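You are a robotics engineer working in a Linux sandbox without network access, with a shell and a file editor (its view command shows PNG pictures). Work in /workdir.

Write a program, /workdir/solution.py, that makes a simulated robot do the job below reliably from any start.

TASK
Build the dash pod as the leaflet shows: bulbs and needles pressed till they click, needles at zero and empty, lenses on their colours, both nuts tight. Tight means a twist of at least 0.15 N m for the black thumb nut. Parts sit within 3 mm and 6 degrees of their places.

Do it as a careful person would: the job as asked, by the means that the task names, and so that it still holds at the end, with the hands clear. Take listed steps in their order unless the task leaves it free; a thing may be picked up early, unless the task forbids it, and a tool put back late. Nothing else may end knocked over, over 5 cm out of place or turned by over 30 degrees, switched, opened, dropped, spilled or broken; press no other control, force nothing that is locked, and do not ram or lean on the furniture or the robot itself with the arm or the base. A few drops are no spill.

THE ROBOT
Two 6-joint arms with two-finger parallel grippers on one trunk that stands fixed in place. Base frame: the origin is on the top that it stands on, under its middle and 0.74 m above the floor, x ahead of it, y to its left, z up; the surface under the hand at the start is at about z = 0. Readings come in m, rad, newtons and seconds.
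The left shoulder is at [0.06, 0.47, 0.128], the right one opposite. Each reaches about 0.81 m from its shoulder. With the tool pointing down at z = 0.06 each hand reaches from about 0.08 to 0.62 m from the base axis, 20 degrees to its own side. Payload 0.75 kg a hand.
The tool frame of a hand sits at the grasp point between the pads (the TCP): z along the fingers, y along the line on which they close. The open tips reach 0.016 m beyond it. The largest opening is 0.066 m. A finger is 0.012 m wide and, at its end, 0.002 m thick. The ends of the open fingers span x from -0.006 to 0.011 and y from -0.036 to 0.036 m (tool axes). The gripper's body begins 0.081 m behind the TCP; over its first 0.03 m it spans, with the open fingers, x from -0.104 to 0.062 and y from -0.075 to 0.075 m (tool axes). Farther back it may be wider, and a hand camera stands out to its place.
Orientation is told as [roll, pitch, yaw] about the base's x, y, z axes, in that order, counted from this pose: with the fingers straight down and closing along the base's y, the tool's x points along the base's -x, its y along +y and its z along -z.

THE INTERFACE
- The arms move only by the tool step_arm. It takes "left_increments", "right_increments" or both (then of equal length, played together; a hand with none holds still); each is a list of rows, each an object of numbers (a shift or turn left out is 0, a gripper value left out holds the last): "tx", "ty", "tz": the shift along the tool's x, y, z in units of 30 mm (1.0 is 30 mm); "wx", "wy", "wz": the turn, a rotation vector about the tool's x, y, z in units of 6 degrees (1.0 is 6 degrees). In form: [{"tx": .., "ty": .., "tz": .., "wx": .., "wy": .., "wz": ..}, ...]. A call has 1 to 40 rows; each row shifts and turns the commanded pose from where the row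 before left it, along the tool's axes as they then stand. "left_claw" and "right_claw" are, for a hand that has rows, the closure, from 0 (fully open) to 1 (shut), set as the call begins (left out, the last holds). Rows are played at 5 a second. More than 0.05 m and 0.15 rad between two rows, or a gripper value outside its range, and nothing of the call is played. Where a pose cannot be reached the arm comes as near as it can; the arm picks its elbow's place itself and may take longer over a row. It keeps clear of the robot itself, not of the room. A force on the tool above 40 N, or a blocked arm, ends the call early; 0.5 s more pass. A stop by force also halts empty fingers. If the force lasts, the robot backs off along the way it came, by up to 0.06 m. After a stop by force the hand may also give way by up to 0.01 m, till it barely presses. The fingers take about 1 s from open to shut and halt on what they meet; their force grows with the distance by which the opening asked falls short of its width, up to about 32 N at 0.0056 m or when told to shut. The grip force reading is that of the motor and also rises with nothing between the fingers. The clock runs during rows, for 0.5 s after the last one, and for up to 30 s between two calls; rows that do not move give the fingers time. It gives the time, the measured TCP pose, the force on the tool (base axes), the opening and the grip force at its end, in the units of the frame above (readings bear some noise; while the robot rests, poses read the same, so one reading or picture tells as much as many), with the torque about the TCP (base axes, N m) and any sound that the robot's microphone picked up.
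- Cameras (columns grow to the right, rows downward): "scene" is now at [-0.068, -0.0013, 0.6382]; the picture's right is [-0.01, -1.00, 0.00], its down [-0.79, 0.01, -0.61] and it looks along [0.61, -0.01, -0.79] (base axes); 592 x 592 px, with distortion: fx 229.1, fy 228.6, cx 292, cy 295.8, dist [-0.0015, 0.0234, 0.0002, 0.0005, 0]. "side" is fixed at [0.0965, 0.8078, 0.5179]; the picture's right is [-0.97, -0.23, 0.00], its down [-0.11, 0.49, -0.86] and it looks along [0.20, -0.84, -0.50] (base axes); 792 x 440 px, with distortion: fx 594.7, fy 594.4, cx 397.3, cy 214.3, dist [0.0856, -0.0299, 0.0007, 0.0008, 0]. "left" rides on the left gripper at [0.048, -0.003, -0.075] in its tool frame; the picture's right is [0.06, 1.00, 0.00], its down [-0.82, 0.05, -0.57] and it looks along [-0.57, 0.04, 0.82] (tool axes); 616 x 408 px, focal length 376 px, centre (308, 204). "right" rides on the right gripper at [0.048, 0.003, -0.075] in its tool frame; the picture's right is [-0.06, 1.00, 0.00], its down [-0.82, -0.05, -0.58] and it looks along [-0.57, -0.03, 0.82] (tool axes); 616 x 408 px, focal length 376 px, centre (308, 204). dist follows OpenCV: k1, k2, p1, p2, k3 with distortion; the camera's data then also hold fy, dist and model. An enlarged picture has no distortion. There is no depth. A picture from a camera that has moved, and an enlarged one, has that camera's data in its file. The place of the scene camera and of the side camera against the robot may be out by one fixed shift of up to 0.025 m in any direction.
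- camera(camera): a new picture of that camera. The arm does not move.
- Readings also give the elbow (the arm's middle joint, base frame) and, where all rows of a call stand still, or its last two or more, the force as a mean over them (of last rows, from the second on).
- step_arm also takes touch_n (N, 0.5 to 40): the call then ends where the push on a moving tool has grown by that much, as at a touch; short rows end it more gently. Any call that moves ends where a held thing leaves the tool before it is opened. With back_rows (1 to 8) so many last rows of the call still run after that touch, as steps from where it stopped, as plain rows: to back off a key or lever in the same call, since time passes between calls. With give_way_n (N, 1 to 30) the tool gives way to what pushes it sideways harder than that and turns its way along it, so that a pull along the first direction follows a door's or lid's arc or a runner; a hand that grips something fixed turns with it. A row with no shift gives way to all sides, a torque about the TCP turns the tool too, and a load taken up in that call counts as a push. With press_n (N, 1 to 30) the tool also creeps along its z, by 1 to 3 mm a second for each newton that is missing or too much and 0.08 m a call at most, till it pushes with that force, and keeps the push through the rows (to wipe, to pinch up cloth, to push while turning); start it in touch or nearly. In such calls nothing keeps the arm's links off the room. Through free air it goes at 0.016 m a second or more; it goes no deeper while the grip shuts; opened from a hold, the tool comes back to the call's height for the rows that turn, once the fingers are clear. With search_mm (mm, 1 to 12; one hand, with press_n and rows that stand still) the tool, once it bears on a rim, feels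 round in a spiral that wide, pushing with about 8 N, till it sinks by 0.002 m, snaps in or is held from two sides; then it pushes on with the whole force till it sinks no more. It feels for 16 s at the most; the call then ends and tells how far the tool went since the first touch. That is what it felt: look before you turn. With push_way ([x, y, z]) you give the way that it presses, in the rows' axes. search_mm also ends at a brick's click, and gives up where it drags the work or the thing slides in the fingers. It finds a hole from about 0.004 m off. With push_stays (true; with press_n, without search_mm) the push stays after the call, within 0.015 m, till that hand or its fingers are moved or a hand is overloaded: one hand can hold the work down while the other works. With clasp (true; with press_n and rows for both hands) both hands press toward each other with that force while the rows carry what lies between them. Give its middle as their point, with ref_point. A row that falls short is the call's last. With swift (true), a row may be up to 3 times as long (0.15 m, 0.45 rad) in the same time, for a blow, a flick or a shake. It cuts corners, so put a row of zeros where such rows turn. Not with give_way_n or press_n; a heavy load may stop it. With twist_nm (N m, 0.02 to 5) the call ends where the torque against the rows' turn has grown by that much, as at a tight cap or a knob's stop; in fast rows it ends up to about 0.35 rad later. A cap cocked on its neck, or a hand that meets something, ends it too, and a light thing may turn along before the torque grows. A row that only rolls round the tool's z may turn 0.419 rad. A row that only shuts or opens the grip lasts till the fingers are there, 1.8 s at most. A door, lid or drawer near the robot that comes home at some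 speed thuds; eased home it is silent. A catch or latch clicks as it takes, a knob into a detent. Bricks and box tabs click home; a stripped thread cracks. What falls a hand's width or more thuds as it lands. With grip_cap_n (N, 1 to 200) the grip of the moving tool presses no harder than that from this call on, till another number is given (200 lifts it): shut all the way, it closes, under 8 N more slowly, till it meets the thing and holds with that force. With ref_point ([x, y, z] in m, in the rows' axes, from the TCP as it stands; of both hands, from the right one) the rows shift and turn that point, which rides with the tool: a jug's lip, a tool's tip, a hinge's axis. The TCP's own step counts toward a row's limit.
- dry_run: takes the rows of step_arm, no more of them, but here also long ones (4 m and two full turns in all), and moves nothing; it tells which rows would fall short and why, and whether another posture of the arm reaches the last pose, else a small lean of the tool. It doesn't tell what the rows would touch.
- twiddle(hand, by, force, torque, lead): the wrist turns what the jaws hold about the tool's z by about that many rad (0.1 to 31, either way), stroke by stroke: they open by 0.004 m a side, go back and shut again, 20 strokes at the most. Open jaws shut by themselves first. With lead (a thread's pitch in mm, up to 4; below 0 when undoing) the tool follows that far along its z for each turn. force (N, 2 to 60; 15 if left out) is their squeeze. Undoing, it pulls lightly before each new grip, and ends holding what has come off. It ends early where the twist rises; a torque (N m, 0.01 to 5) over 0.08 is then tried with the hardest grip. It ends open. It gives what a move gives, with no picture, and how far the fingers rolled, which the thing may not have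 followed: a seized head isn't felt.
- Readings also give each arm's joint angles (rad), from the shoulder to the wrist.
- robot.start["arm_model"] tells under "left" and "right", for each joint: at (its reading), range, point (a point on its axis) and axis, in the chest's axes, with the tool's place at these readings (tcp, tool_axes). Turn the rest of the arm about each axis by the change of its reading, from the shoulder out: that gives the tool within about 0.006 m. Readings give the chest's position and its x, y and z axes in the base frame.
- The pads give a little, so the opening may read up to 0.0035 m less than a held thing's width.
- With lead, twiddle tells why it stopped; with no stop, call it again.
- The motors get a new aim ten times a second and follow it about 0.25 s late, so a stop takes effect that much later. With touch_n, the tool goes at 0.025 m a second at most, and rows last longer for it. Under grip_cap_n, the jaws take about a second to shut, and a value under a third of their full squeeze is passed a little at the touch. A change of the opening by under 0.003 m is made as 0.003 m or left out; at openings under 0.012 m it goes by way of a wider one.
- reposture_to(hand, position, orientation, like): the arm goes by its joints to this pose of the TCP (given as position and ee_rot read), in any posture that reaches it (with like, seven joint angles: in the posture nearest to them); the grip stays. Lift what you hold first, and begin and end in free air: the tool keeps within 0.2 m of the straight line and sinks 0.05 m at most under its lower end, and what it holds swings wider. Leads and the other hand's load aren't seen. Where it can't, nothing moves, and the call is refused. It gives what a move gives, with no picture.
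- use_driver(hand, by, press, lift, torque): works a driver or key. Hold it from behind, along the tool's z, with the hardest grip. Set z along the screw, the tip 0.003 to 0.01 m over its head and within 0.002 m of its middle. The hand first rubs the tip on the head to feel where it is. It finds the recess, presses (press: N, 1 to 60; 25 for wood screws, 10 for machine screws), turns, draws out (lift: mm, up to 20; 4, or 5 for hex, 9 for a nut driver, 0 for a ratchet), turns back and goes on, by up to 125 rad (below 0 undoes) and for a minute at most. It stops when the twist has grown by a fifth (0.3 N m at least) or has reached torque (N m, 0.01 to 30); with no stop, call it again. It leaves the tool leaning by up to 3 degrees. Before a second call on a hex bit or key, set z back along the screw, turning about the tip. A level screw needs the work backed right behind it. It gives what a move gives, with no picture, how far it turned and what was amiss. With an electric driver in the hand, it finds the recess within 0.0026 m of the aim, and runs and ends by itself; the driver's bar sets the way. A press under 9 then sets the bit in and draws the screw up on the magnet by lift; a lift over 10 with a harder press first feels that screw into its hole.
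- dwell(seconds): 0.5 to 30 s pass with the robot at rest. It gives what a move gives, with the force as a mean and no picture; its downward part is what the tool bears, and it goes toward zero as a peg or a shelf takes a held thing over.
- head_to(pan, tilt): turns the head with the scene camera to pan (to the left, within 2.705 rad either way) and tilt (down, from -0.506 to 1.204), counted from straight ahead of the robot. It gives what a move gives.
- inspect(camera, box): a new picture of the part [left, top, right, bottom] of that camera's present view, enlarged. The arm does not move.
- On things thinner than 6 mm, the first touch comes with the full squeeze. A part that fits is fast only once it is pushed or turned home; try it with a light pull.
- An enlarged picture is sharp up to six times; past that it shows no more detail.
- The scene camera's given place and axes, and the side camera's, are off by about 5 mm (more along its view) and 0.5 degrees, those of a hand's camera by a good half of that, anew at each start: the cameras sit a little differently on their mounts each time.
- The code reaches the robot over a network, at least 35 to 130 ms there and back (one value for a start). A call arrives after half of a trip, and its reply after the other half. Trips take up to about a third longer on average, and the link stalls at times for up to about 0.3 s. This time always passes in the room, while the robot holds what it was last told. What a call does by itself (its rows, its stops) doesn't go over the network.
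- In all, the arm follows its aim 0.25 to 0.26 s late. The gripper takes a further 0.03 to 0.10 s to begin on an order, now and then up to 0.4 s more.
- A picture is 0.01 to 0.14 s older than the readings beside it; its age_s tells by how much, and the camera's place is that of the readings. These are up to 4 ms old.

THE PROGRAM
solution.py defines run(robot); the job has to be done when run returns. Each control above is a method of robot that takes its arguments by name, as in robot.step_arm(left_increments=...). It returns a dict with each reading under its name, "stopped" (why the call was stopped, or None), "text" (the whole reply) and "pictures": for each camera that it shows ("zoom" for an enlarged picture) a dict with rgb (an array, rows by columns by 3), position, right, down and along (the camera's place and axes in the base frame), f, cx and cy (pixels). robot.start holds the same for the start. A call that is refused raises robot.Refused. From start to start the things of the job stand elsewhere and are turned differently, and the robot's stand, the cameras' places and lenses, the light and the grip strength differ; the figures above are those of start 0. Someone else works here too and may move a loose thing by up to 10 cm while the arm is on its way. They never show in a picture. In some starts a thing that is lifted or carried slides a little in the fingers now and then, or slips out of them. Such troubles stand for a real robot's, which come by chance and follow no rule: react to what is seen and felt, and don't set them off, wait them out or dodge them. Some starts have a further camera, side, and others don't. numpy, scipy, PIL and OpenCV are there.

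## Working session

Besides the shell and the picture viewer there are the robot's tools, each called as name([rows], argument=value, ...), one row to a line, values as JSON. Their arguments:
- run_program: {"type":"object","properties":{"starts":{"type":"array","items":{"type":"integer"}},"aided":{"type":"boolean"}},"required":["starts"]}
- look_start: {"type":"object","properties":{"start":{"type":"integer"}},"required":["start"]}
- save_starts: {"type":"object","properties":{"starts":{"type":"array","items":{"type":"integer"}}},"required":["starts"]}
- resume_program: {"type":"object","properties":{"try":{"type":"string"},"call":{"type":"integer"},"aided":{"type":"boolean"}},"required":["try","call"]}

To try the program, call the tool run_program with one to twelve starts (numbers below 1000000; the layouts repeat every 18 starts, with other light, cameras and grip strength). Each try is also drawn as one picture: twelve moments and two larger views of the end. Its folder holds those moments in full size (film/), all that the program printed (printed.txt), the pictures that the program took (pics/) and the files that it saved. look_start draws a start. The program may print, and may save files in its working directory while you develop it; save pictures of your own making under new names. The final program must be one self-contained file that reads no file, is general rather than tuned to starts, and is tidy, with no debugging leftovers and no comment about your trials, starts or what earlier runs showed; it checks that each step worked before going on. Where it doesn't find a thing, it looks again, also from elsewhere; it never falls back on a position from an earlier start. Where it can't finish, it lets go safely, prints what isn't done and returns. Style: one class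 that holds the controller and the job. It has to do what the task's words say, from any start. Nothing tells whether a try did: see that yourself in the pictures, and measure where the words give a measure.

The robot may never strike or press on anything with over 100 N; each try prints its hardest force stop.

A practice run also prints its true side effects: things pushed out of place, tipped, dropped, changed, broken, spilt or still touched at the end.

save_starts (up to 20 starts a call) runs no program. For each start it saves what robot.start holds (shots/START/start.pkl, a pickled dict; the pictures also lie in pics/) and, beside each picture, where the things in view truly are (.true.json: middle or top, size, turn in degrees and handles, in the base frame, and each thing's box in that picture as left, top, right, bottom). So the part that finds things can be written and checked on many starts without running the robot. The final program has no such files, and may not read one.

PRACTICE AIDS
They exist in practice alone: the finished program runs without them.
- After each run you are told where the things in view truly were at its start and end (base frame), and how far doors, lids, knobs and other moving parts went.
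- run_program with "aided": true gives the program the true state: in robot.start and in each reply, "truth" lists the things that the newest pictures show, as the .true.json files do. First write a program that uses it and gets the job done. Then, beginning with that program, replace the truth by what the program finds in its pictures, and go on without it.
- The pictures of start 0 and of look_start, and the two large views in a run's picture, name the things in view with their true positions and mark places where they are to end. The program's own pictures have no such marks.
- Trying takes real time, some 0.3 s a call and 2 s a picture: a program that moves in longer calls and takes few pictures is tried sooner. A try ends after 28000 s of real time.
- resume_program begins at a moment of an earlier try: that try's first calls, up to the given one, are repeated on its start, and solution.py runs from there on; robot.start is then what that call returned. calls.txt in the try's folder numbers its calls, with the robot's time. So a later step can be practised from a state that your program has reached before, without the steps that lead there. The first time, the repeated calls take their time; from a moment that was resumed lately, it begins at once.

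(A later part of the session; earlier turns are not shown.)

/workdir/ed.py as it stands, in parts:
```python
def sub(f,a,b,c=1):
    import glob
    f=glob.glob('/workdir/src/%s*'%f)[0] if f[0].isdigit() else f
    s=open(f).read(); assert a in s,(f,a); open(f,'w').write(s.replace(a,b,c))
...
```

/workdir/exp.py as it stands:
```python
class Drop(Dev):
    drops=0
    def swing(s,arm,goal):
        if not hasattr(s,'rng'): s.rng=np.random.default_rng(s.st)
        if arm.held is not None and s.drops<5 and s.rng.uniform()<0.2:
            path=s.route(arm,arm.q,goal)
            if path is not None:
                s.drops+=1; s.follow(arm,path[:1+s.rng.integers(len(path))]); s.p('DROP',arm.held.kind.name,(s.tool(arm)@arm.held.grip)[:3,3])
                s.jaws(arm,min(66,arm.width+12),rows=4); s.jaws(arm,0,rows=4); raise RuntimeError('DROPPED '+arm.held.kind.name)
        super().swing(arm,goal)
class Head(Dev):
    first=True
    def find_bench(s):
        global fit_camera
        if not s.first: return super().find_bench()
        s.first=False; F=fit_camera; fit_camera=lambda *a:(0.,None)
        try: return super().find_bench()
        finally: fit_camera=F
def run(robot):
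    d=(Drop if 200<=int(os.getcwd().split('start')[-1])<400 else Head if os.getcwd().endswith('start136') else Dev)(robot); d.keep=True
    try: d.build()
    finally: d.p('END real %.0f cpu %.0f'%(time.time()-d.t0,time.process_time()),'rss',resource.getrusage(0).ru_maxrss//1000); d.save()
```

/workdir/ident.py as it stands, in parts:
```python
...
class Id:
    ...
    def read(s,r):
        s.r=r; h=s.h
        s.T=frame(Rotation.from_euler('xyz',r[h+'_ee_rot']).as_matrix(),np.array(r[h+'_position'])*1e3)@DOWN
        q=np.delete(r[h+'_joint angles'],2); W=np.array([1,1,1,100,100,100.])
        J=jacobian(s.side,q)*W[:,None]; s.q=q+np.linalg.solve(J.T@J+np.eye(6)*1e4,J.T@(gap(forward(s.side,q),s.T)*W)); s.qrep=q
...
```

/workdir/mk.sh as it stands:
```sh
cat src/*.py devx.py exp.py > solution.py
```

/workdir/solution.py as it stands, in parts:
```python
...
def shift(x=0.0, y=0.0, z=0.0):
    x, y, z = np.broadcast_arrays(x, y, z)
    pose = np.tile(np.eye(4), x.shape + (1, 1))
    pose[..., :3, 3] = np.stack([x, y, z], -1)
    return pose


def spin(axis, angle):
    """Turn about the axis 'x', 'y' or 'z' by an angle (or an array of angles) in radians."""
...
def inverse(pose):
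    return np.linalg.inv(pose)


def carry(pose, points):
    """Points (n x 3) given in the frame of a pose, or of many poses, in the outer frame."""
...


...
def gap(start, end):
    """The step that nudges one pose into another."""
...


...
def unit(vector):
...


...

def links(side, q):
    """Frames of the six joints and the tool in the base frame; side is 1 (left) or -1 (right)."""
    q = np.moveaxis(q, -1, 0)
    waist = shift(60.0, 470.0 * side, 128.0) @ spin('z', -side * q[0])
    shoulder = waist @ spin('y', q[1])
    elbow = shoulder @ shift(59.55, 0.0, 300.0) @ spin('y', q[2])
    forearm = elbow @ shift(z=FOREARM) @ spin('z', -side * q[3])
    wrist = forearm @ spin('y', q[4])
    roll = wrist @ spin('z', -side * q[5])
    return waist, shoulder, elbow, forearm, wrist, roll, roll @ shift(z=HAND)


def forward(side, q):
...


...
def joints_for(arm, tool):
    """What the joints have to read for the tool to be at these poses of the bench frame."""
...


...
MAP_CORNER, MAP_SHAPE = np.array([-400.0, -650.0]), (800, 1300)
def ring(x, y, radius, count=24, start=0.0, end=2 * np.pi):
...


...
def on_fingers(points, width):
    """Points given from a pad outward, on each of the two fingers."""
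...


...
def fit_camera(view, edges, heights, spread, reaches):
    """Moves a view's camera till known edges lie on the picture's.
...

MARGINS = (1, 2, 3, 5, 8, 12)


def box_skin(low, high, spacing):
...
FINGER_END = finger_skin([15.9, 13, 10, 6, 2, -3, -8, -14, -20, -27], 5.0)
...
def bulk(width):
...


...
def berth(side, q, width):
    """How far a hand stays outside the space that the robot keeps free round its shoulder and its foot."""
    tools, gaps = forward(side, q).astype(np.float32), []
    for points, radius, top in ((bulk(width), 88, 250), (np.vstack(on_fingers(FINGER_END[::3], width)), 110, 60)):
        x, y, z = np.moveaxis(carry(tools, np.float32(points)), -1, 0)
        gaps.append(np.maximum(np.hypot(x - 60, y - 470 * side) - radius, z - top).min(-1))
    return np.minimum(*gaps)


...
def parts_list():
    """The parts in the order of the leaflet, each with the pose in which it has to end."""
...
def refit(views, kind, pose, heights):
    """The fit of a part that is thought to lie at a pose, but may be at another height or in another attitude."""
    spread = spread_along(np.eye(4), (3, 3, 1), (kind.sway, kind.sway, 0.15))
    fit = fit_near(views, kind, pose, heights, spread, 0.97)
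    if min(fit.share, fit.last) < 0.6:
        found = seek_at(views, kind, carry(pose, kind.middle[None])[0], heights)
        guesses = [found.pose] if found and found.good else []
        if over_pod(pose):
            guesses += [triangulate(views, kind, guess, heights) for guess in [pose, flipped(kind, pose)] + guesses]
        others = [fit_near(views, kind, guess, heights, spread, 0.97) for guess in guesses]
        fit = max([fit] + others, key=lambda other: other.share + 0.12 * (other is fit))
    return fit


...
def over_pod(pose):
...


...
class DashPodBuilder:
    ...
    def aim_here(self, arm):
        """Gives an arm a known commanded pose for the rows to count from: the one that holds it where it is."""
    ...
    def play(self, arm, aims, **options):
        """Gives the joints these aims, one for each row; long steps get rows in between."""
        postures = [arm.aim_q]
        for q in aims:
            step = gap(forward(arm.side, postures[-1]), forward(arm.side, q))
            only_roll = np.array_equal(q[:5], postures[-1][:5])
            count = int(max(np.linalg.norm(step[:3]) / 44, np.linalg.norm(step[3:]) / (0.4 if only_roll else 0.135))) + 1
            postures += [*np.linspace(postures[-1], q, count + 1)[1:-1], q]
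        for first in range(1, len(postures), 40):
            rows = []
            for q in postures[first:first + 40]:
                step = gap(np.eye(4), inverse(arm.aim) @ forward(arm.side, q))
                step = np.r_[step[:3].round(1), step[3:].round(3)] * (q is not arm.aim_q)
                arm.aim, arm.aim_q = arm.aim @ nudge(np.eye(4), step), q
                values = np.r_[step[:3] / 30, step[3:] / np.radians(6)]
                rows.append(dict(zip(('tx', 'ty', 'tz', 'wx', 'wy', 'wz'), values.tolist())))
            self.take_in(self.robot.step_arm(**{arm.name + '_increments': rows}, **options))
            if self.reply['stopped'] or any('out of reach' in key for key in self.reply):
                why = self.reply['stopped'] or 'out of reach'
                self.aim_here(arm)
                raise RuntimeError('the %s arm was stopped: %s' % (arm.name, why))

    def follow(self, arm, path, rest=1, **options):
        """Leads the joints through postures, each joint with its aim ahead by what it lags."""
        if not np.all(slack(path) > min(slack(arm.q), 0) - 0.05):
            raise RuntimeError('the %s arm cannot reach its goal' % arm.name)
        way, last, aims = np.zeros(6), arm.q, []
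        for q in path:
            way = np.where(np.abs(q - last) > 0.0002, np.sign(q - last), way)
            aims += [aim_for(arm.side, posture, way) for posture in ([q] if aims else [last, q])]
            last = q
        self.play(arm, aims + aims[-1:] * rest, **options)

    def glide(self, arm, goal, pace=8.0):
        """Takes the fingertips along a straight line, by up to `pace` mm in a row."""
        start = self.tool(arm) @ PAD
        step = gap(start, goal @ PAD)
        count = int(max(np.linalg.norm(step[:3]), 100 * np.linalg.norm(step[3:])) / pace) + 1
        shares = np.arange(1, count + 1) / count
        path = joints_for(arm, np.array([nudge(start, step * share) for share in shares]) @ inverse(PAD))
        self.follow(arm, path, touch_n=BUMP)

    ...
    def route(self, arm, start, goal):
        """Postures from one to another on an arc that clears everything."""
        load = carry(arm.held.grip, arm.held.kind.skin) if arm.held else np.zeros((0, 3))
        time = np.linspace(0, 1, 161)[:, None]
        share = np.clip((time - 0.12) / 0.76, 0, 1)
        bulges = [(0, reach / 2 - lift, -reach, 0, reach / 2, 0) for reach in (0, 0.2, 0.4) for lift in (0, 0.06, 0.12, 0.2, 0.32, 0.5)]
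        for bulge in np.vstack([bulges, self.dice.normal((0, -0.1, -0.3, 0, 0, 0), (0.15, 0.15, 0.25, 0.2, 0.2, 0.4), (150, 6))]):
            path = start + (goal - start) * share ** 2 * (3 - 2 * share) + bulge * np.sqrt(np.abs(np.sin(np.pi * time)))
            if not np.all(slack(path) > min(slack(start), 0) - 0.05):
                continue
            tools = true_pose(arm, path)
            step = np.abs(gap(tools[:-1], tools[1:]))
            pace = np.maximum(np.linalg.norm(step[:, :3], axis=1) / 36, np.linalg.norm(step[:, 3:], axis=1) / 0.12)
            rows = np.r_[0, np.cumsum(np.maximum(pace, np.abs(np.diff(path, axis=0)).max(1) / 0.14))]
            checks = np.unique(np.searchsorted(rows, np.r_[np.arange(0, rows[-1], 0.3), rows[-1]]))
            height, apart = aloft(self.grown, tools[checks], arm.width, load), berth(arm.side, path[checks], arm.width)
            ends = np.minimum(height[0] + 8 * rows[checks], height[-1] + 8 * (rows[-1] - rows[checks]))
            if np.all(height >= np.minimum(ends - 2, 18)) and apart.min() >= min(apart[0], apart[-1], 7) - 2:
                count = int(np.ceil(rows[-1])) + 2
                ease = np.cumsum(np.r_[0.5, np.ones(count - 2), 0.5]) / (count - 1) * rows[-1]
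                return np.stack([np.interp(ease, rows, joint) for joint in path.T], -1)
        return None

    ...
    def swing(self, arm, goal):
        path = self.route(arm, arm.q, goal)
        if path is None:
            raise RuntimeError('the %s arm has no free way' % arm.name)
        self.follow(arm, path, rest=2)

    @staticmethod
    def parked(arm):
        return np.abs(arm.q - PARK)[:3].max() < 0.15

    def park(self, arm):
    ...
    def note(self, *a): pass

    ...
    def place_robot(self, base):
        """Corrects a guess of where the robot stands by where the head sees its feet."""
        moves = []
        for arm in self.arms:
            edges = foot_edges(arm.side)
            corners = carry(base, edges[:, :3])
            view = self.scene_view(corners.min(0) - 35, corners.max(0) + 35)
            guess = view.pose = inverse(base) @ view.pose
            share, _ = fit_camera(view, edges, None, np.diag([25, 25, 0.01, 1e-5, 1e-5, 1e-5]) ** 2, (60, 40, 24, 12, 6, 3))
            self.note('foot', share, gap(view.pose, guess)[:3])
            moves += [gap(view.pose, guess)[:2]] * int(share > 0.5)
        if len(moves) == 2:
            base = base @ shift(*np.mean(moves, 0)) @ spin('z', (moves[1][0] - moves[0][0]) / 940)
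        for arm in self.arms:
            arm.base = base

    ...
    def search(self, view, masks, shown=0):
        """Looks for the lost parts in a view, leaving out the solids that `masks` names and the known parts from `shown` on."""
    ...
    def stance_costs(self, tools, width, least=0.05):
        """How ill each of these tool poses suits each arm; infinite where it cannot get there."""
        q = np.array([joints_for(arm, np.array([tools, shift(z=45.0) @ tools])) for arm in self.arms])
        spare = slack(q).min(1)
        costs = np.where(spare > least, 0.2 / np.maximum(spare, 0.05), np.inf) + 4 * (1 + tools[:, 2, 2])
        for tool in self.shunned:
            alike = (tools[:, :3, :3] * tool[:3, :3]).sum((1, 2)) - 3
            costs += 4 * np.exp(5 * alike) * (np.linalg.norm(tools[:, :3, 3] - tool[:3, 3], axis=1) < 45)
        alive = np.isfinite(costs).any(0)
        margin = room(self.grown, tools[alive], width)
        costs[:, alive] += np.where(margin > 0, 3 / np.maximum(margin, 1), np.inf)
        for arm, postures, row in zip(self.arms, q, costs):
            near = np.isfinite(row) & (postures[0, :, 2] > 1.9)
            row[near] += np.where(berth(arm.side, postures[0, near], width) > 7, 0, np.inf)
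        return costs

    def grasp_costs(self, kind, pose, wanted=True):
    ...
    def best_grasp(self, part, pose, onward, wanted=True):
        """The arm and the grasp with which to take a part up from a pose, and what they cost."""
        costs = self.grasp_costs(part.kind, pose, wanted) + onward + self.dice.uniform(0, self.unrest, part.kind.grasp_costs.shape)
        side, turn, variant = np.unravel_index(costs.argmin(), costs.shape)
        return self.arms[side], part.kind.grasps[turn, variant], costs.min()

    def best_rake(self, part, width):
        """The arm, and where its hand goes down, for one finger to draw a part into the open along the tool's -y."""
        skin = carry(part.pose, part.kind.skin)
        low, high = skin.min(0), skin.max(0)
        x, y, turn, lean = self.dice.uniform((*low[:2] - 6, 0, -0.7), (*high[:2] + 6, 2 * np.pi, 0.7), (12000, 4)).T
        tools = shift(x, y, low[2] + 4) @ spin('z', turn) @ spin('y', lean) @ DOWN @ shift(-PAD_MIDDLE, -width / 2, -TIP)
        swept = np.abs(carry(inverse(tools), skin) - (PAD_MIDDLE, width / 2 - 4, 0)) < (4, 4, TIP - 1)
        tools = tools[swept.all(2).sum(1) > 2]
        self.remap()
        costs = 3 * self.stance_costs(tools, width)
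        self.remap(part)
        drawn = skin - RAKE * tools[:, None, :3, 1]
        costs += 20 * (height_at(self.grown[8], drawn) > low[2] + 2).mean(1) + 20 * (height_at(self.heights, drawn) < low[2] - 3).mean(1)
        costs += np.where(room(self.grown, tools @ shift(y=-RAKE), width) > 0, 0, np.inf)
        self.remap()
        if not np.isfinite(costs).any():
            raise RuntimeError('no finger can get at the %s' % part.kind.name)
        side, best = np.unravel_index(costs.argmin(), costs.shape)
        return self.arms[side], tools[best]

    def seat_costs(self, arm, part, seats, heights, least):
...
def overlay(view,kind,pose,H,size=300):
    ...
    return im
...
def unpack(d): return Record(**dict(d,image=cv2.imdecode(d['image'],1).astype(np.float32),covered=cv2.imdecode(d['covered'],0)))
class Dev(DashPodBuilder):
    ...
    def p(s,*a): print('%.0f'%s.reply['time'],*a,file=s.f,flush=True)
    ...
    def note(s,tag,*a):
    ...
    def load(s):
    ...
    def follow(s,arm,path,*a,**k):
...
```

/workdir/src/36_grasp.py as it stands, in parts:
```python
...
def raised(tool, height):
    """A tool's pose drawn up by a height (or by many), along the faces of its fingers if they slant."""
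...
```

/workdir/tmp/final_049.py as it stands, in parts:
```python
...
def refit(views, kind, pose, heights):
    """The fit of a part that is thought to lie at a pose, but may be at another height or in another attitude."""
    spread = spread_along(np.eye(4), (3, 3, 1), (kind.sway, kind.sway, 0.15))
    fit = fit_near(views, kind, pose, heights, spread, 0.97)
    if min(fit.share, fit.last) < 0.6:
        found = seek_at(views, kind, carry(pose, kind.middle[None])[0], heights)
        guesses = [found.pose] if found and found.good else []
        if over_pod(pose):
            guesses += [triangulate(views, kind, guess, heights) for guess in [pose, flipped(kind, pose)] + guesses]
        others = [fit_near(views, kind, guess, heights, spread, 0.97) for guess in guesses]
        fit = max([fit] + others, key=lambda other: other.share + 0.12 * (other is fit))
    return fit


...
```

```bash
cd /workdir && cat ed.py && cat > t.py <<'EOF'
from ed import *
sub('35','''    """How far a hand stays outside the space that the robot keeps free round its shoulder and its foot."""
    tools, gaps = forward(side, q).astype(np.float32), []
    for points, radius, top in ((bulk(width), 88, 250), (np.vstack(on_fingers(FINGER_END[::3], width)), 110, 60)):
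        x, y, z = np.moveaxis(carry(tools, np.float32(points)), -1, 0)
        gaps.append(np.maximum(np.hypot(x - 60, y - 470 * side) - radius, z - top).min(-1))
    return np.minimum(*gaps)
''','''    """About how far a hand stays outside the space that the robot keeps free round its shoulder, foot and mast."""
    tools = forward(side, q).astype(np.float32)
    body = carry(tools, np.float32(bulk(width)))
    fingers = carry(tools, np.float32(np.vstack(on_fingers(FINGER_END[::3], width))))
    columns = [(body, 60, 470 * side, 88, 250), (fingers, 60, 470 * side, 110, 60), (body, -10, 0, 40, 400)]
    return np.min([np.maximum(np.hypot(points[..., 0] - x, points[..., 1] - y) - radius, points[..., 2] - top).min(-1)
                   for points, x, y, radius, top in columns], 0)
''')
sub('35','MARGINS = (1, 2, 3, 5, 8, 12)\n','MARGINS = (1, 2, 3, 5, 8, 12)\nWIDE_BERTH = 35.0\n')
sub('10','''def links(side, q):''','''def row_of(step):
    """A step of the tool (mm, rad, in its own axes) as the robot takes it."""
    return dict(zip(('tx', 'ty', 'tz', 'wx', 'wy', 'wz'), np.r_[step[:3] / 30, step[3:] / np.radians(6)].tolist()))


def links(side, q):''')
sub('50','''                values = np.r_[step[:3] / 30, step[3:] / np.radians(6)]
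                rows.append(dict(zip(('tx', 'ty', 'tz', 'wx', 'wy', 'wz'), values.tolist())))
''','''                rows.append(row_of(step))
''')
sub('50','''        self.play(arm, aims + aims[-1:] * rest, **options)

    def glide''','''        self.play(arm, aims + aims[-1:] * rest, **options)
        if self.shortfall(arm, path[-1]) > 14:
            self.aim_here(arm)
            raise RuntimeError('the %s arm falls short of its goal' % arm.name)

    @staticmethod
    def shortfall(arm, goal):
        return np.linalg.norm(gap(arm.reading, forward(arm.side, goal))[:3])

    def glide''')
sub('50','''        self.follow(arm, path, rest=2)

''','''        self.follow(arm, path, rest=2)
        if self.shortfall(arm, goal) > 5:
            self.aim_here(arm)
            self.follow(arm, path[-1:], rest=2)

''')
sub('50','min(apart[0], apart[-1], 7) - 2','min(apart[0], apart[-1], 16) - 2')
sub('50','''            guess = view.pose = inverse(base) @ view.pose
            share, _ = fit_camera(view, edges, None, np.diag([25, 25, 0.01, 1e-5, 1e-5, 1e-5]) ** 2, (60, 40, 24, 12, 6, 3))
            self.note('foot', share, gap(view.pose, guess)[:3])
            moves += [gap(view.pose, guess)[:2]] * int(share > 0.5)
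        if len(moves) == 2:
            base = base @ shift(*np.mean(moves, 0)) @ spin('z', (moves[1][0] - moves[0][0]) / 940)
''','''            guess, fits = inverse(base) @ view.pose, []
            for start in np.vstack([(0, 0), ring(0, 0, 20, 8)[1:]]):
                view.pose = shift(*start) @ guess
                share, _ = fit_camera(view, edges, None, prior, (50, 34, 22, 12, 6, 3))
                fits.append((share, gap(view.pose, guess)[:2]))
            share, move = max(fits, key=lambda fit: fit[0])
            self.note('foot', share, move)
            moves += [move] * int(share > 0.5)
        if moves:
            base = base @ shift(*np.mean(moves, 0)) @ spin('z', (moves[-1][0] - moves[0][0]) / 940)
''')
sub('50','''        moves = []
        for arm in self.arms:
            edges = foot''','''        moves, prior = [], np.diag([25, 25, 0.01, 1e-5, 1e-5, 1e-5]) ** 2
        for arm in self.arms:
            edges = foot''')
sub('38','''        if over_pod(pose):
            guesses += [triangulate''','''        if over_pod(pose) or not guesses:
            guesses += [triangulate''')
sub('60','''            near = np.isfinite(row) & (postures[0, :, 2] > 1.9)
            row[near] += np.where(berth(arm.side, postures[0, near], width) > 7, 0, np.inf)
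        return costs
''','''            apart = berth(arm.side, postures[0, np.isfinite(row)], width)
            row[np.isfinite(row)] += np.where(apart > -5, np.maximum(WIDE_BERTH - apart, 0) / 8, np.inf)
        return costs

    def permitted(self, arm, tool):
        """Whether the robot, which keeps clear of itself, would let a hand come down to a pose with room to spare."""
        q = joints_for(arm, raised(tool, np.array([45.0, 20.0, -3.0])))
        if not np.isfinite(q).all() or berth(arm.side, q, 30).min() > WIDE_BERTH:
            return np.isfinite(q).all()
        descent = forward(arm.side, q)
        inward = shift(*4 * unit((60, 470 * arm.side) - descent[0, :2, 3]))
        way = forward(arm.side, np.linspace(arm.aim_q, q[0], 6)[1:-1] - (0, 0.3, 0, 0, 0, 0))
        poses = np.array([arm.aim, *way, *inward @ descent])
        rows = [row_of(step) for step in gap(np.eye(4), inverse(poses[:-1]) @ poses[1:])]
        return 'fall short' not in self.robot.dry_run(**{arm.name + '_increments': rows})['text']

    def cheapest(self, costs, tools):
        """The arm, the index and the cost of the cheapest of some tool poses that the robot permits."""
        for _ in range(40):
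            side, *index = np.unravel_index(costs.argmin(), costs.shape)
            arm, tool = self.arms[side], tools[tuple(index)]
            if not np.isfinite(costs.min()) or self.permitted(arm, tool):
                return arm, tuple(index), costs.min()
            self.note('forbidden', berth(arm.side, joints_for(arm, tool), 30))
            costs[side, (tools[..., :3, :3] * tool[:3, :3]).sum((-1, -2)) > 2.985] = np.inf
        return arm, tuple(index), np.inf
''')
sub('60','''        side, turn, variant = np.unravel_index(costs.argmin(), costs.shape)
        return self.arms[side], part.kind.grasps[turn, variant], costs.min()
''','''        arm, index, cost = self.cheapest(costs, pose @ part.kind.grasps)
        return arm, part.kind.grasps[index], cost
''')
sub('60','''        if not np.isfinite(costs).any():
            raise RuntimeError('no finger can get at the %s' % part.kind.name)
        side, best = np.unravel_index(costs.argmin(), costs.shape)
        return self.arms[side], tools[best]
''','''        arm, index, cost = self.cheapest(costs, tools)
        if not np.isfinite(cost):
            raise RuntimeError('no finger can get at the %s' % part.kind.name)
        return arm, tools[index]
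''')
EOF
python t.py && sh mk.sh && sed -n 78,92p src/36_grasp.py && cat > t.py <<'EOF'
from solution import *
import glob
E=[]
for f in sorted(glob.glob('runs/04[5-8]*/log.pkl')):
    for e in pickle.load(open(f,'rb')):
        if e['kind']=='follow': E.append((round(np.linalg.norm(gap(forward(e['side'],e['path'][-1]),forward(e['side'],e['q']))[:3]),1),f[5:17],round(e['t']),e['force'].round().tolist()))
for e in sorted(E)[-8:]: print(e)
EOF
python t.py
```

```text
def sub(f,a,b,c=1):
    import glob
    f=glob.glob('/workdir/src/%s*'%f)[0] if f[0].isdigit() else f
    s=open(f).read(); assert a in s,(f,a); open(f,'w').write(s.replace(a,b,c))
def between(f,a,b,new):
    import glob
    f=glob.glob('/workdir/src/%s*'%f)[0] if f[0].isdigit() else f
    s=open(f).read(); i=s.index(a); j=s.index(b,i) if b else len(s); open(f,'w').write(s[:i]+new+s[j:])

def over_top(kind, pose, grasp):
    """How far a hand has to be drawn up from a grasp for its fingertips to be over the part."""
    skin = carry(pose, kind.skin)
    tips = carry(pose @ grasp, np.vstack(on_fingers(FINGER[:4], 0.0)))
    near = np.linalg.norm(skin[:, :2] - tips[:, :2].mean(0), axis=1) < kind.width / 2 + 8
    return max(skin[near, 2].max() + 2 - tips[:, 2].min(), 7.0)


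def raised(tool, height):
    """A tool's pose drawn up by a height (or by many), along the faces of its fingers if they slant."""
    way = unit(np.array([0, 0, 1.0]) - (abs(tool[2, 1]) > 0.1) * tool[2, 1] * tool[:3, 1])
    return shift(*np.multiply.outer(way, height)) @ tool


(np.float64(10.1), '048_start142', 605, [4.0, -11.0, 1.0])
(np.float64(10.2), '046_start205', 289, [-4.0, 7.0, 12.0])
(np.float64(10.3), '047_start125', 892, [0.0, -0.0, 11.0])
(np.float64(10.9), '046_start120', 198, [1.0, -4.0, 15.0])
(np.float64(11.0), '046_start120', 211, [2.0, -4.0, 15.0])
(np.float64(11.3), '046_start117', 204, [1.0, 1.0, 12.0])
(np.float64(12.2), '046_start117', 192, [3.0, -0.0, 12.0])
(np.float64(13.6), '046_start117', 198, [2.0, 1.0, 14.0])
```

```bash
cd /workdir && cat > t.py <<'EOF'
from ed import *
sub('50',"if self.shortfall(arm, path[-1]) > 14:","if self.shortfall(arm, path[-1]) > 12 and np.linalg.norm(arm.force) < 7:")
EOF
python t.py && sh mk.sh && cat > t10.py <<'EOF'
from solution import *
import glob
K={p.kind.name:p.kind for p in parts_list()}
for f in sorted(glob.glob('runs/04[5-8]*/log.pkl')+glob.glob('runs/050*/log.pkl')):
    txt=open(f.replace('pkl','txt')).read()
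    for e in pickle.load(open(f,'rb')):
        if e['kind']=='fit' and e['tag']=='refit' and not over_pod(e['old']):
            l=txt[txt.index('refit #%d '%e['n']):][:60]; import re
            s,la=map(float,re.search(r's(\d\.\d+) l(\d\.\d+)',l).groups())
            if min(s,la)>=0.6: continue
            k=K[e['name']]; V=[unpack(v) for v in e['views']]; H=np.frombuffer(zlib.decompress(e['H']),np.float16).reshape(MAP_SHAPE).astype(np.float32)
            t0=time.time(); fit=refit(V,k,e['old'],H)
            er=lambda p:(carry(p,k.middle[None])[0]-e['truth']['c']).round(1) if e['truth'] else None
            print(f[5:17],e['n'],k.name,'old %.2f %.2f'%(s,la),er(e['new']),'new %.2f %.2f'%(fit.share,fit.last),fit.there,er(fit.pose),'%.1fs'%(time.time()-t0))
EOF
python t10.py
```

```text
< truncated: earlier output is in /tmp/bash_jobs.1000/2a4a23a5244c/stdout >
.4 5.9] 1.5s
046_start123 47 bulb old 0.41 0.12 [1.5 1.3 5.6] new 0.66 0.74 True [0.1 0.2 0. ] 1.4s
046_start123 64 bulb old 0.51 0.46 [-0.1  0.   0.5] new 0.48 0.43 True [-0.2  0.   0.5] 2.8s
046_start123 65 bulb old 0.46 0.45 [-0.1 -0.1  0.3] new 0.38 0.37 True [-0.2  0.   0.5] 1.5s
046_start123 125 bulb old 0.42 0.00 [-85.3  21.1   0. ] new 0.40 0.00 False [-85.4  21.1   0.1] 3.6s
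046_start123 166 green lens old 0.73 0.55 [-0.1 -0.1  0.1] new 0.63 0.37 True [0.1 0.1 0.1] 1.3s
046_start123 167 green lens old 0.64 0.56 [-0.1  0.1  0.1] new 0.57 0.47 True [-0.1  0.2  0.1] 1.2s
046_start123 203 cover old 0.64 0.59 [-0.3  0.2  0.2] new 0.62 0.62 True [-0.3  0.2  0.2] 0.8s
046_start123 210 nut old 0.66 0.51 [-0.2  0.2  0.3] new 0.69 0.57 True [-0.2  0.1  0.2] 1.5s
046_start123 211 nut old 0.49 0.49 [-0.1  0.2  0.4] new 0.48 0.48 True [-0.1  0.2  0.4] 1.0s
046_start123 213 nut old 0.58 0.51 [-0.3 -0.2  0.3] new 0.51 0.45 True [-0.3 -0.3  0.3] 1.4s
046_start123 214 nut old 0.48 0.47 [-0.3 -0.3  0.3] new 0.46 0.44 True [-0.3 -0.4  0.3] 1.1s
046_start123 219 nut old 0.62 0.43 [-0.   0.1  0.4] new 0.61 0.42 True [-0.   0.1  0.4] 1.6s
046_start123 220 nut old 0.48 0.48 [0.  0.  0.4] new 0.47 0.47 True [0.  0.  0.5] 1.3s
046_start205 18 bulb old 0.52 0.52 [ 0.2 -0.2  6. ] new 0.58 0.58 True [0.4 0.3 6.1] 1.5s
046_start205 52 bulb old 0.42 0.20 [2.4 0.5 4.8] new 0.73 0.82 True [-0.   0.1  0. ] 1.6s
046_start205 70 bulb old 0.45 0.23 [2.9 2.8 3.4] new 0.79 0.99 True [ 0.1 -0.   0.2] 1.4s
046_start205 89 bulb old 0.40 0.22 [3.  2.5 3.9] new 0.70 0.77 True [-0.   0.1  0.1] 1.6s
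046_start205 107 bulb old 0.67 0.55 [1.  0.8 5.2] new 0.62 0.55 True [1.  0.8 5.3] 1.7s
046_start205 341 nut old 0.66 0.46 [-0.5  0.2  0.4] new 0.65 0.45 True [-0.5  0.2  0.4] 1.7s
046_start205 342 nut old 0.58 0.37 [-0.4  0.2  0.3] new 0.57 0.38 True [-0.3  0.3  0.3] 1.6s
046_start205 344 nut old 0.55 0.55 [0.2 0.3 0.1] new 0.52 0.52 True [0.2 0.3 0.2] 1.2s
046_start205 345 nut old 0.59 0.57 [0.  0.3 0.1] new 0.56 0.54 True [0.  0.3 0.1] 1.7s
046_start205 350 nut old 0.59 0.51 [-0.6  0.2  1. ] new 0.59 0.50 True [-0.6  0.2  1. ] 1.7s
046_start205 351 nut old 0.55 0.55 [-0.7  0.2  1. ] new 0.55 0.55 True [-0.7  0.2  1. ] 1.1s
046_start205 358 nut old 0.51 0.51 [-0.4  0.7  1.2] new 0.52 0.52 True [-0.3  0.6  0.8] 1.1s
046_start205 359 nut old 0.54 0.52 [-0.4  0.5  1.1] new 0.55 0.53 True [-0.4  0.5  1.2] 1.6s
046_start207 17 bulb old 0.63 0.42 [ 0.1 -0.2  6.1] new 0.58 0.34 True [ 0.  -0.3  6.2] 1.6s
046_start207 18 bulb old 0.52 0.52 [-0.1  0.3  5.9] new 0.48 0.48 True [-0.2  0.4  6. ] 1.5s
046_start207 93 bulb old 0.62 0.47 [-0.1  0.6 -0.7] new 0.59 0.43 True [-0.1  0.6 -0.6] 1.7s
046_start207 263 bulb old 0.08 0.08 [ 194.  -206.7   35.8] new 0.09 0.09 False [ 194.  -206.7   35.8] 2.2s
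047_start124 113 long needle old 0.43 0.00 [-26.6  93.4   0.3] new 0.44 0.00 False [-26.6  93.4   0.3] 3.8s
047_start124 126 cover old 0.58 0.49 [-0.1 -0.  -0.1] new 0.59 0.51 True [-0.1 -0.  -0.1] 2.7s
047_start124 127 cover old 0.57 0.50 [-0.2 -0.1 -0. ] new 0.57 0.52 True [-0.2 -0.  -0. ] 2.5s
047_start124 133 nut old 0.58 0.43 [ 0.3 -0.3 -0.3] new 0.57 0.41 True [ 0.1 -0.1  0.3] 1.6s
047_start124 134 nut old 0.58 0.50 [ 0.2 -0.6 -0.1] new 0.55 0.50 True [ 0.2 -0.5  0.1] 1.5s
047_start124 136 nut old 0.45 0.45 [-0.4  0.3 -0.3] new 0.43 0.43 True [-0.4  0.3 -0.6] 1.1s
047_start124 137 nut old 0.52 0.52 [-0.5  0.3  0.2] new 0.50 0.50 True [-0.5  0.3  0.2] 1.3s
047_start124 142 nut old 0.64 0.43 [-0.  -0.1  0.4] new 0.63 0.43 True [-0.  -0.1  0.4] 2.0s
047_start124 143 nut old 0.60 0.56 [ 0.1 -0.1  0.4] new 0.60 0.56 True [ 0.1 -0.1  0.4] 1.7s
047_start125 137 long needle old 0.41 0.00 [-70.8  55.7   0.3] new 0.42 0.00 False [-70.8  55.7   0.3] 3.8s
047_start125 149 cover old 0.63 0.56 [-0.2  0.2  0.1] new 0.63 0.57 True [-0.2  0.2  0.1] 3.4s
047_start125 156 nut old 0.64 0.50 [-0.1 -0.1 -0.2] new 0.65 0.51 True [-0.1 -0.1 -0.2] 1.7s
047_start125 157 nut old 0.57 0.53 [-0.2  0.1  0.3]
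Still running in the background as job /tmp/bash_jobs.1000/2a4a23a5244c (pid 7284).
```

```bash
cd /workdir && python - <<'EOF'
import re,numpy as np
n=0
for l in open('/tmp/bash_jobs.1000/2a4a23a5244c/stdout'):
    v=re.findall(r'\[([^\]]*)\]',l); n+=1
    if len(v)<2: print(l.strip()); continue
    a,b=(np.array(x.split(),float) for x in v)
    if (np.linalg.norm(a-b)>1 or np.linalg.norm(b)>2) and not (l.startswith(('045','046')) and 'bulb' in l and np.linalg.norm(a)<8): print(l.strip())
print(n)
EOF
```

```text
045_start108 98 speedometer old 0.42 0.00 [  6.5 -84.6  -0.3] new 0.42 0.00 False [  6.5 -84.6  -0.3] 4.3s
045_start109 85 fuel gauge old 0.58 0.00 [-89.3 -31.7   8.6] new 0.76 0.00 False [-74.8 -21.7  -8.8] 4.4s
046_start110 78 blue lens old 0.00 0.00 [-73.9 -30.    0.1] new 0.00 0.00 False [-73.9 -30.    0.1] 2.1s
046_start110 118 short needle old 0.57 0.69 [1.3 1.8 0.3] new 0.55 0.66 True [1.2 1.8 0.3] 2.0s
046_start110 125 long needle old 0.63 0.38 [ 1.3 -0.  -3.1] new 0.54 1.00 True [ 34.8 -13.9  -0.9] 3.3s
046_start110 126 long needle old 0.66 0.51 [ 1.5  0.3 -3.1] new 0.62 0.44 True [ 1.4  0.3 -3. ] 2.3s
046_start110 127 long needle old 0.64 0.54 [ 1.4  0.3 -3.1] new 0.63 0.53 True [ 1.4  0.3 -3.1] 2.4s
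046_start118 128 long needle old 0.45 0.00 [-27.6  64.2   0.3] new 0.45 0.00 False [-27.6  64.1   0.3] 3.5s
046_start119 128 long needle old 0.03 0.13 [ 72.1 536.  -12.8] new 0.02 0.07 False [ 73.8 533.1 -12.3] 2.8s
046_start120 158 blue lens old 0.01 0.00 [-28.2  -2.4   0.2] new 0.20 0.29 False [ -8.2   0.4 -22.6] 2.1s
046_start121 34 bulb old 0.36 0.06 [-3.4 -1.9  7. ] new 0.67 0.75 True [0.3 0.2 0.2] 1.6s
046_start121 51 bulb old 0.30 0.03 [-3.5 -1.8  7. ] new 0.66 0.74 True [0.  0.  0.1] 1.4s
046_start121 69 bulb old 0.37 0.05 [-3.5 -2.4  7. ] new 0.73 0.99 True [ 0.1  0.1 -0.1] 1.6s
046_start121 103 bulb old 0.40 0.06 [-3.4 -2.4  7. ] new 0.76 0.92 True [0.  0.  0.5] 1.5s
046_start121 121 bulb old 0.36 0.14 [-3.4 -2.4  7. ] new 0.64 0.68 True [ 0.  -0.   0.3] 1.9s
046_start122 101 bulb old 0.41 0.05 [-3.7 -2.2  7. ] new 0.69 0.70 True [0.  0.  0.2] 1.3s
046_start122 183 bulb old 0.48 0.00 [-54.1 -22.2   0.1] new 0.60 0.00 False [-84.6 -55.9  57.8] 2.7s
046_start123 125 bulb old 0.42 0.00 [-85.3  21.1   0. ] new 0.40 0.00 False [-85.4  21.1   0.1] 3.6s
046_start207 263 bulb old 0.08 0.08 [ 194.  -206.7   35.8] new 0.09 0.09 False [ 194.  -206.7   35.8] 2.2s
047_start124 113 long needle old 0.43 0.00 [-26.6  93.4   0.3] new 0.44 0.00 False [-26.6  93.4   0.3] 3.8s
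047_start125 137 long needle old 0.41 0.00 [-70.8  55.7   0.3] new 0.42 0.00 False [-70.8  55.7   0.3] 3.8s
047_start129 123 short needle old 0.39 0.00 [17.5 47.1  0.3] new 0.38 0.00 False [17.5 47.1  0.3] 3.0s
047_start130 23 bulb old 0.45 0.02 [-35.1  47.9  -0. ] new 0.41 0.00 False [-35.2  48.    0. ] 2.7s
047_start132 71 red lens old 0.45 0.00 [71.1 50.2  0.1] new 0.45 0.00 False [71.1 50.2  0.1] 1.8s
047_start134 25 bulb old 0.55 0.51 [3.  3.1 3.5] new 0.52 0.50 True [3.  3.1 3.5] 1.2s
048_start137 80 orange lens old 0.45 0.00 [-59.  -39.6   0.1] new 0.44 0.00 False [-59.1 -39.6   0.1] 1.8s
048_start141 133 nut old 0.40 0.05 [-52.2  10.7  -0.3] new 0.39 0.04 False [-52.3  10.7  -0.2] 2.1s
048_start142 117 short needle old 0.45 0.45 [ 2.3 -1.1  0.5] new 0.40 0.40 True [ 2.2 -1.1  0.5] 1.6s
048_start209 164 fuel gauge old 0.58 0.58 [-5.7  4.  -3.7] new 0.59 0.58 True [-5.7  4.  -3.7] 3.0s
048_start209 165 fuel gauge old 0.57 0.58 [-5.3  3.9 -3.9] new 0.56 0.57 True [-5.3  3.9 -3.9] 2.9s
048_start209 185 fuel gauge old 0.48 0.37 [-3.3 -0.6  5.3] new 0.49 0.39 True [-3.4 -0.6  5.5] 3.7s
048_start209 186 fuel gauge old 0.57 0.37 [-4.1 -0.6  4.9] new 0.57 0.38 True [-4.1 -0.6  4.9] 2.9s
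048_start209 187 fuel gauge old 0.49 0.17 [-2.3 -0.2  3.2] new 0.78 0.72 True [-0.3  0.2  0.1] 5.7s
048_start209 196 fuel gauge old 0.16 0.06 [-3.6  4.6  8.4] new 0.37 0.34 True [2.6 0.7 1.2] 3.3s
048_start209 205 fuel gauge old 0.23 0.21 [-3.7  4.7  6.7] new 0.29 0.33 True [1.6 6.3 7.1] 4.8s
050_start153 184 short needle old 0.59 0.44 [-2.4 -0.5  0.3] new 0.59 0.67 True [-2.7 -0.8  0.1] 2.0s
050_start153 185 short needle old 0.59 0.59 [-2.5 -0.7  0.2] new 0.56 0.55 True [-2.6 -0.6 -0.1] 1.8s
050_start161 85 bulb old 0.41 0.02 [-3.7 -6.   9.2] new 0.81 0.88 True [-0.2  0.3 -0.1] 3.0s
050_start161 98 bulb old 0.52 0.14 [-3.5 -6.1  9.2] new 0.49 0.14 False [-3.5 -6.1  9.2] 1.5s
050_start161 111 bulb old 0.40 0.03 [-3.5 -6.   9.2] new 0.84 0.87 True [-0.3 -0.1  0.1] 2.8s
050_start161 124 bulb old 0.50 0.11 [-3.4 -6.1  9.1] new 0.84 0.88 True [-0.3 -0.2 -0.2] 2.8s
050_start161 137 bulb old 0.44 0.06 [-3.7 -6.   9.2] new 0.43 0.09 False [-3.5 -6.1  9.1] 1.5s
050_start161 150 bulb old 0.47 0.06 [-3.7 -6.   9.2] new 0.84 0.84 True [-0.2 -0.2 -0.2] 2.9s
050_start161 163 bulb old 0.43 0.02 [-3.7 -5.9  9.2] new 0.80 0.81 True [-0.1 -0.1 -0.1] 2.8s
050_start161 176 bulb old 0.43 0.08 [-3.7 -5.9  9.2] new 0.84 0.89 True [-0.1  0.2 -0.1] 2.8s
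050_start161 189 bulb old 0.40 0.03 [-3.6 -5.9  9.2] new 0.83 0.89 True [-0.2  0.2 -0. ] 2.9s
050_start161 202 bulb old 0.46 0.05 [-3.6 -5.9  9.2] new 0.84 0.86 True [-0.3 -0.1 -0.1] 2.9s
050_start161 215 bulb old 0.43 0.07 [-3.7 -5.9  9.2] new 0.81 0.91 True [-0.3  0.3  0. ] 2.9s
050_start161 228 bulb old 0.45 0.03 [-3.6 -5.9  9.2] new 0.81 0.82 True [-0.2 -0.1 -0.1] 3.3s
607
```

```bash
cd /workdir && cat > t.py <<'EOF'
from ed import *
sub('38',"if over_pod(pose) or not guesses:","if over_pod(pose) or not (fit.there or guesses):")
EOF
python t.py && sh mk.sh && cat > t.py <<'EOF'
from solution import *
K={p.kind.name:p.kind for p in parts_list()}
rows=[]
for f,n in (('046_start110',125),('050_start153',184)):
  for e in pickle.load(open('runs/%s/log.pkl'%f,'rb')):
    if e['kind']=='fit' and e['n']==n:
        k=K[e['name']]; V=[unpack(v) for v in e['views']]; H=np.frombuffer(zlib.decompress(e['H']),np.float16).reshape(MAP_SHAPE).astype(np.float32)
        fit=refit(V,k,e['old'],H); print(fit.share,fit.last,fit.colour,carry(fit.pose,k.middle[None])[0],e['truth'],carry(e['old'],k.middle[None])[0],carry(e['new'],k.middle[None])[0])
        rows.append(np.hstack([overlay(v,k,p,H,200) for p in (e['old'],e['new'],fit.pose) for v in V]))
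cv2.imwrite('tmp/a.png',np.vstack(rows))
EOF
python t.py
```

```text
0.5352750365702952 1.0 -0.7724946892363291 [-132.2   -84.88    4.14] {'c': array([-167.,  -71.,    5.]), 'tilt': 89, 'yaw': -114.0} [-139.19  -82.24   17.29] [-165.65  -71.      1.93]
0.592842256098631 0.6722698086217179 0.8492106901419757 [ -62.66 -189.85   17.11] {'c': array([ -60., -189.,   17.]), 'tilt': 0, 'yaw': 96.0} [ -62.3  -189.54   17.3 ] [ -62.41 -189.49   17.29]
```

View /workdir/tmp/a.png

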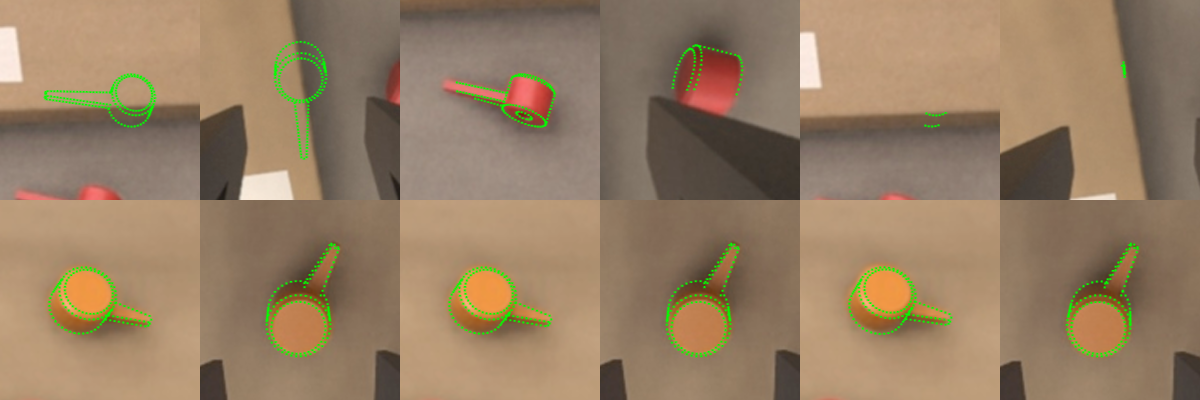

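```bash
cd /workdir && cat > t.py <<'EOF'
from ed import *
sub('38','''        fit = max([fit] + others, key=lambda other: other.share + 0.12 * (other is fit))
''','''        others = [other for other in others if other.colour > 0 and other.share > fit.share + 0.12]
        fit = max(others, key=lambda other: other.share, default=fit)
''')
EOF
python t.py && sh mk.sh
```

```text
(no output)
```

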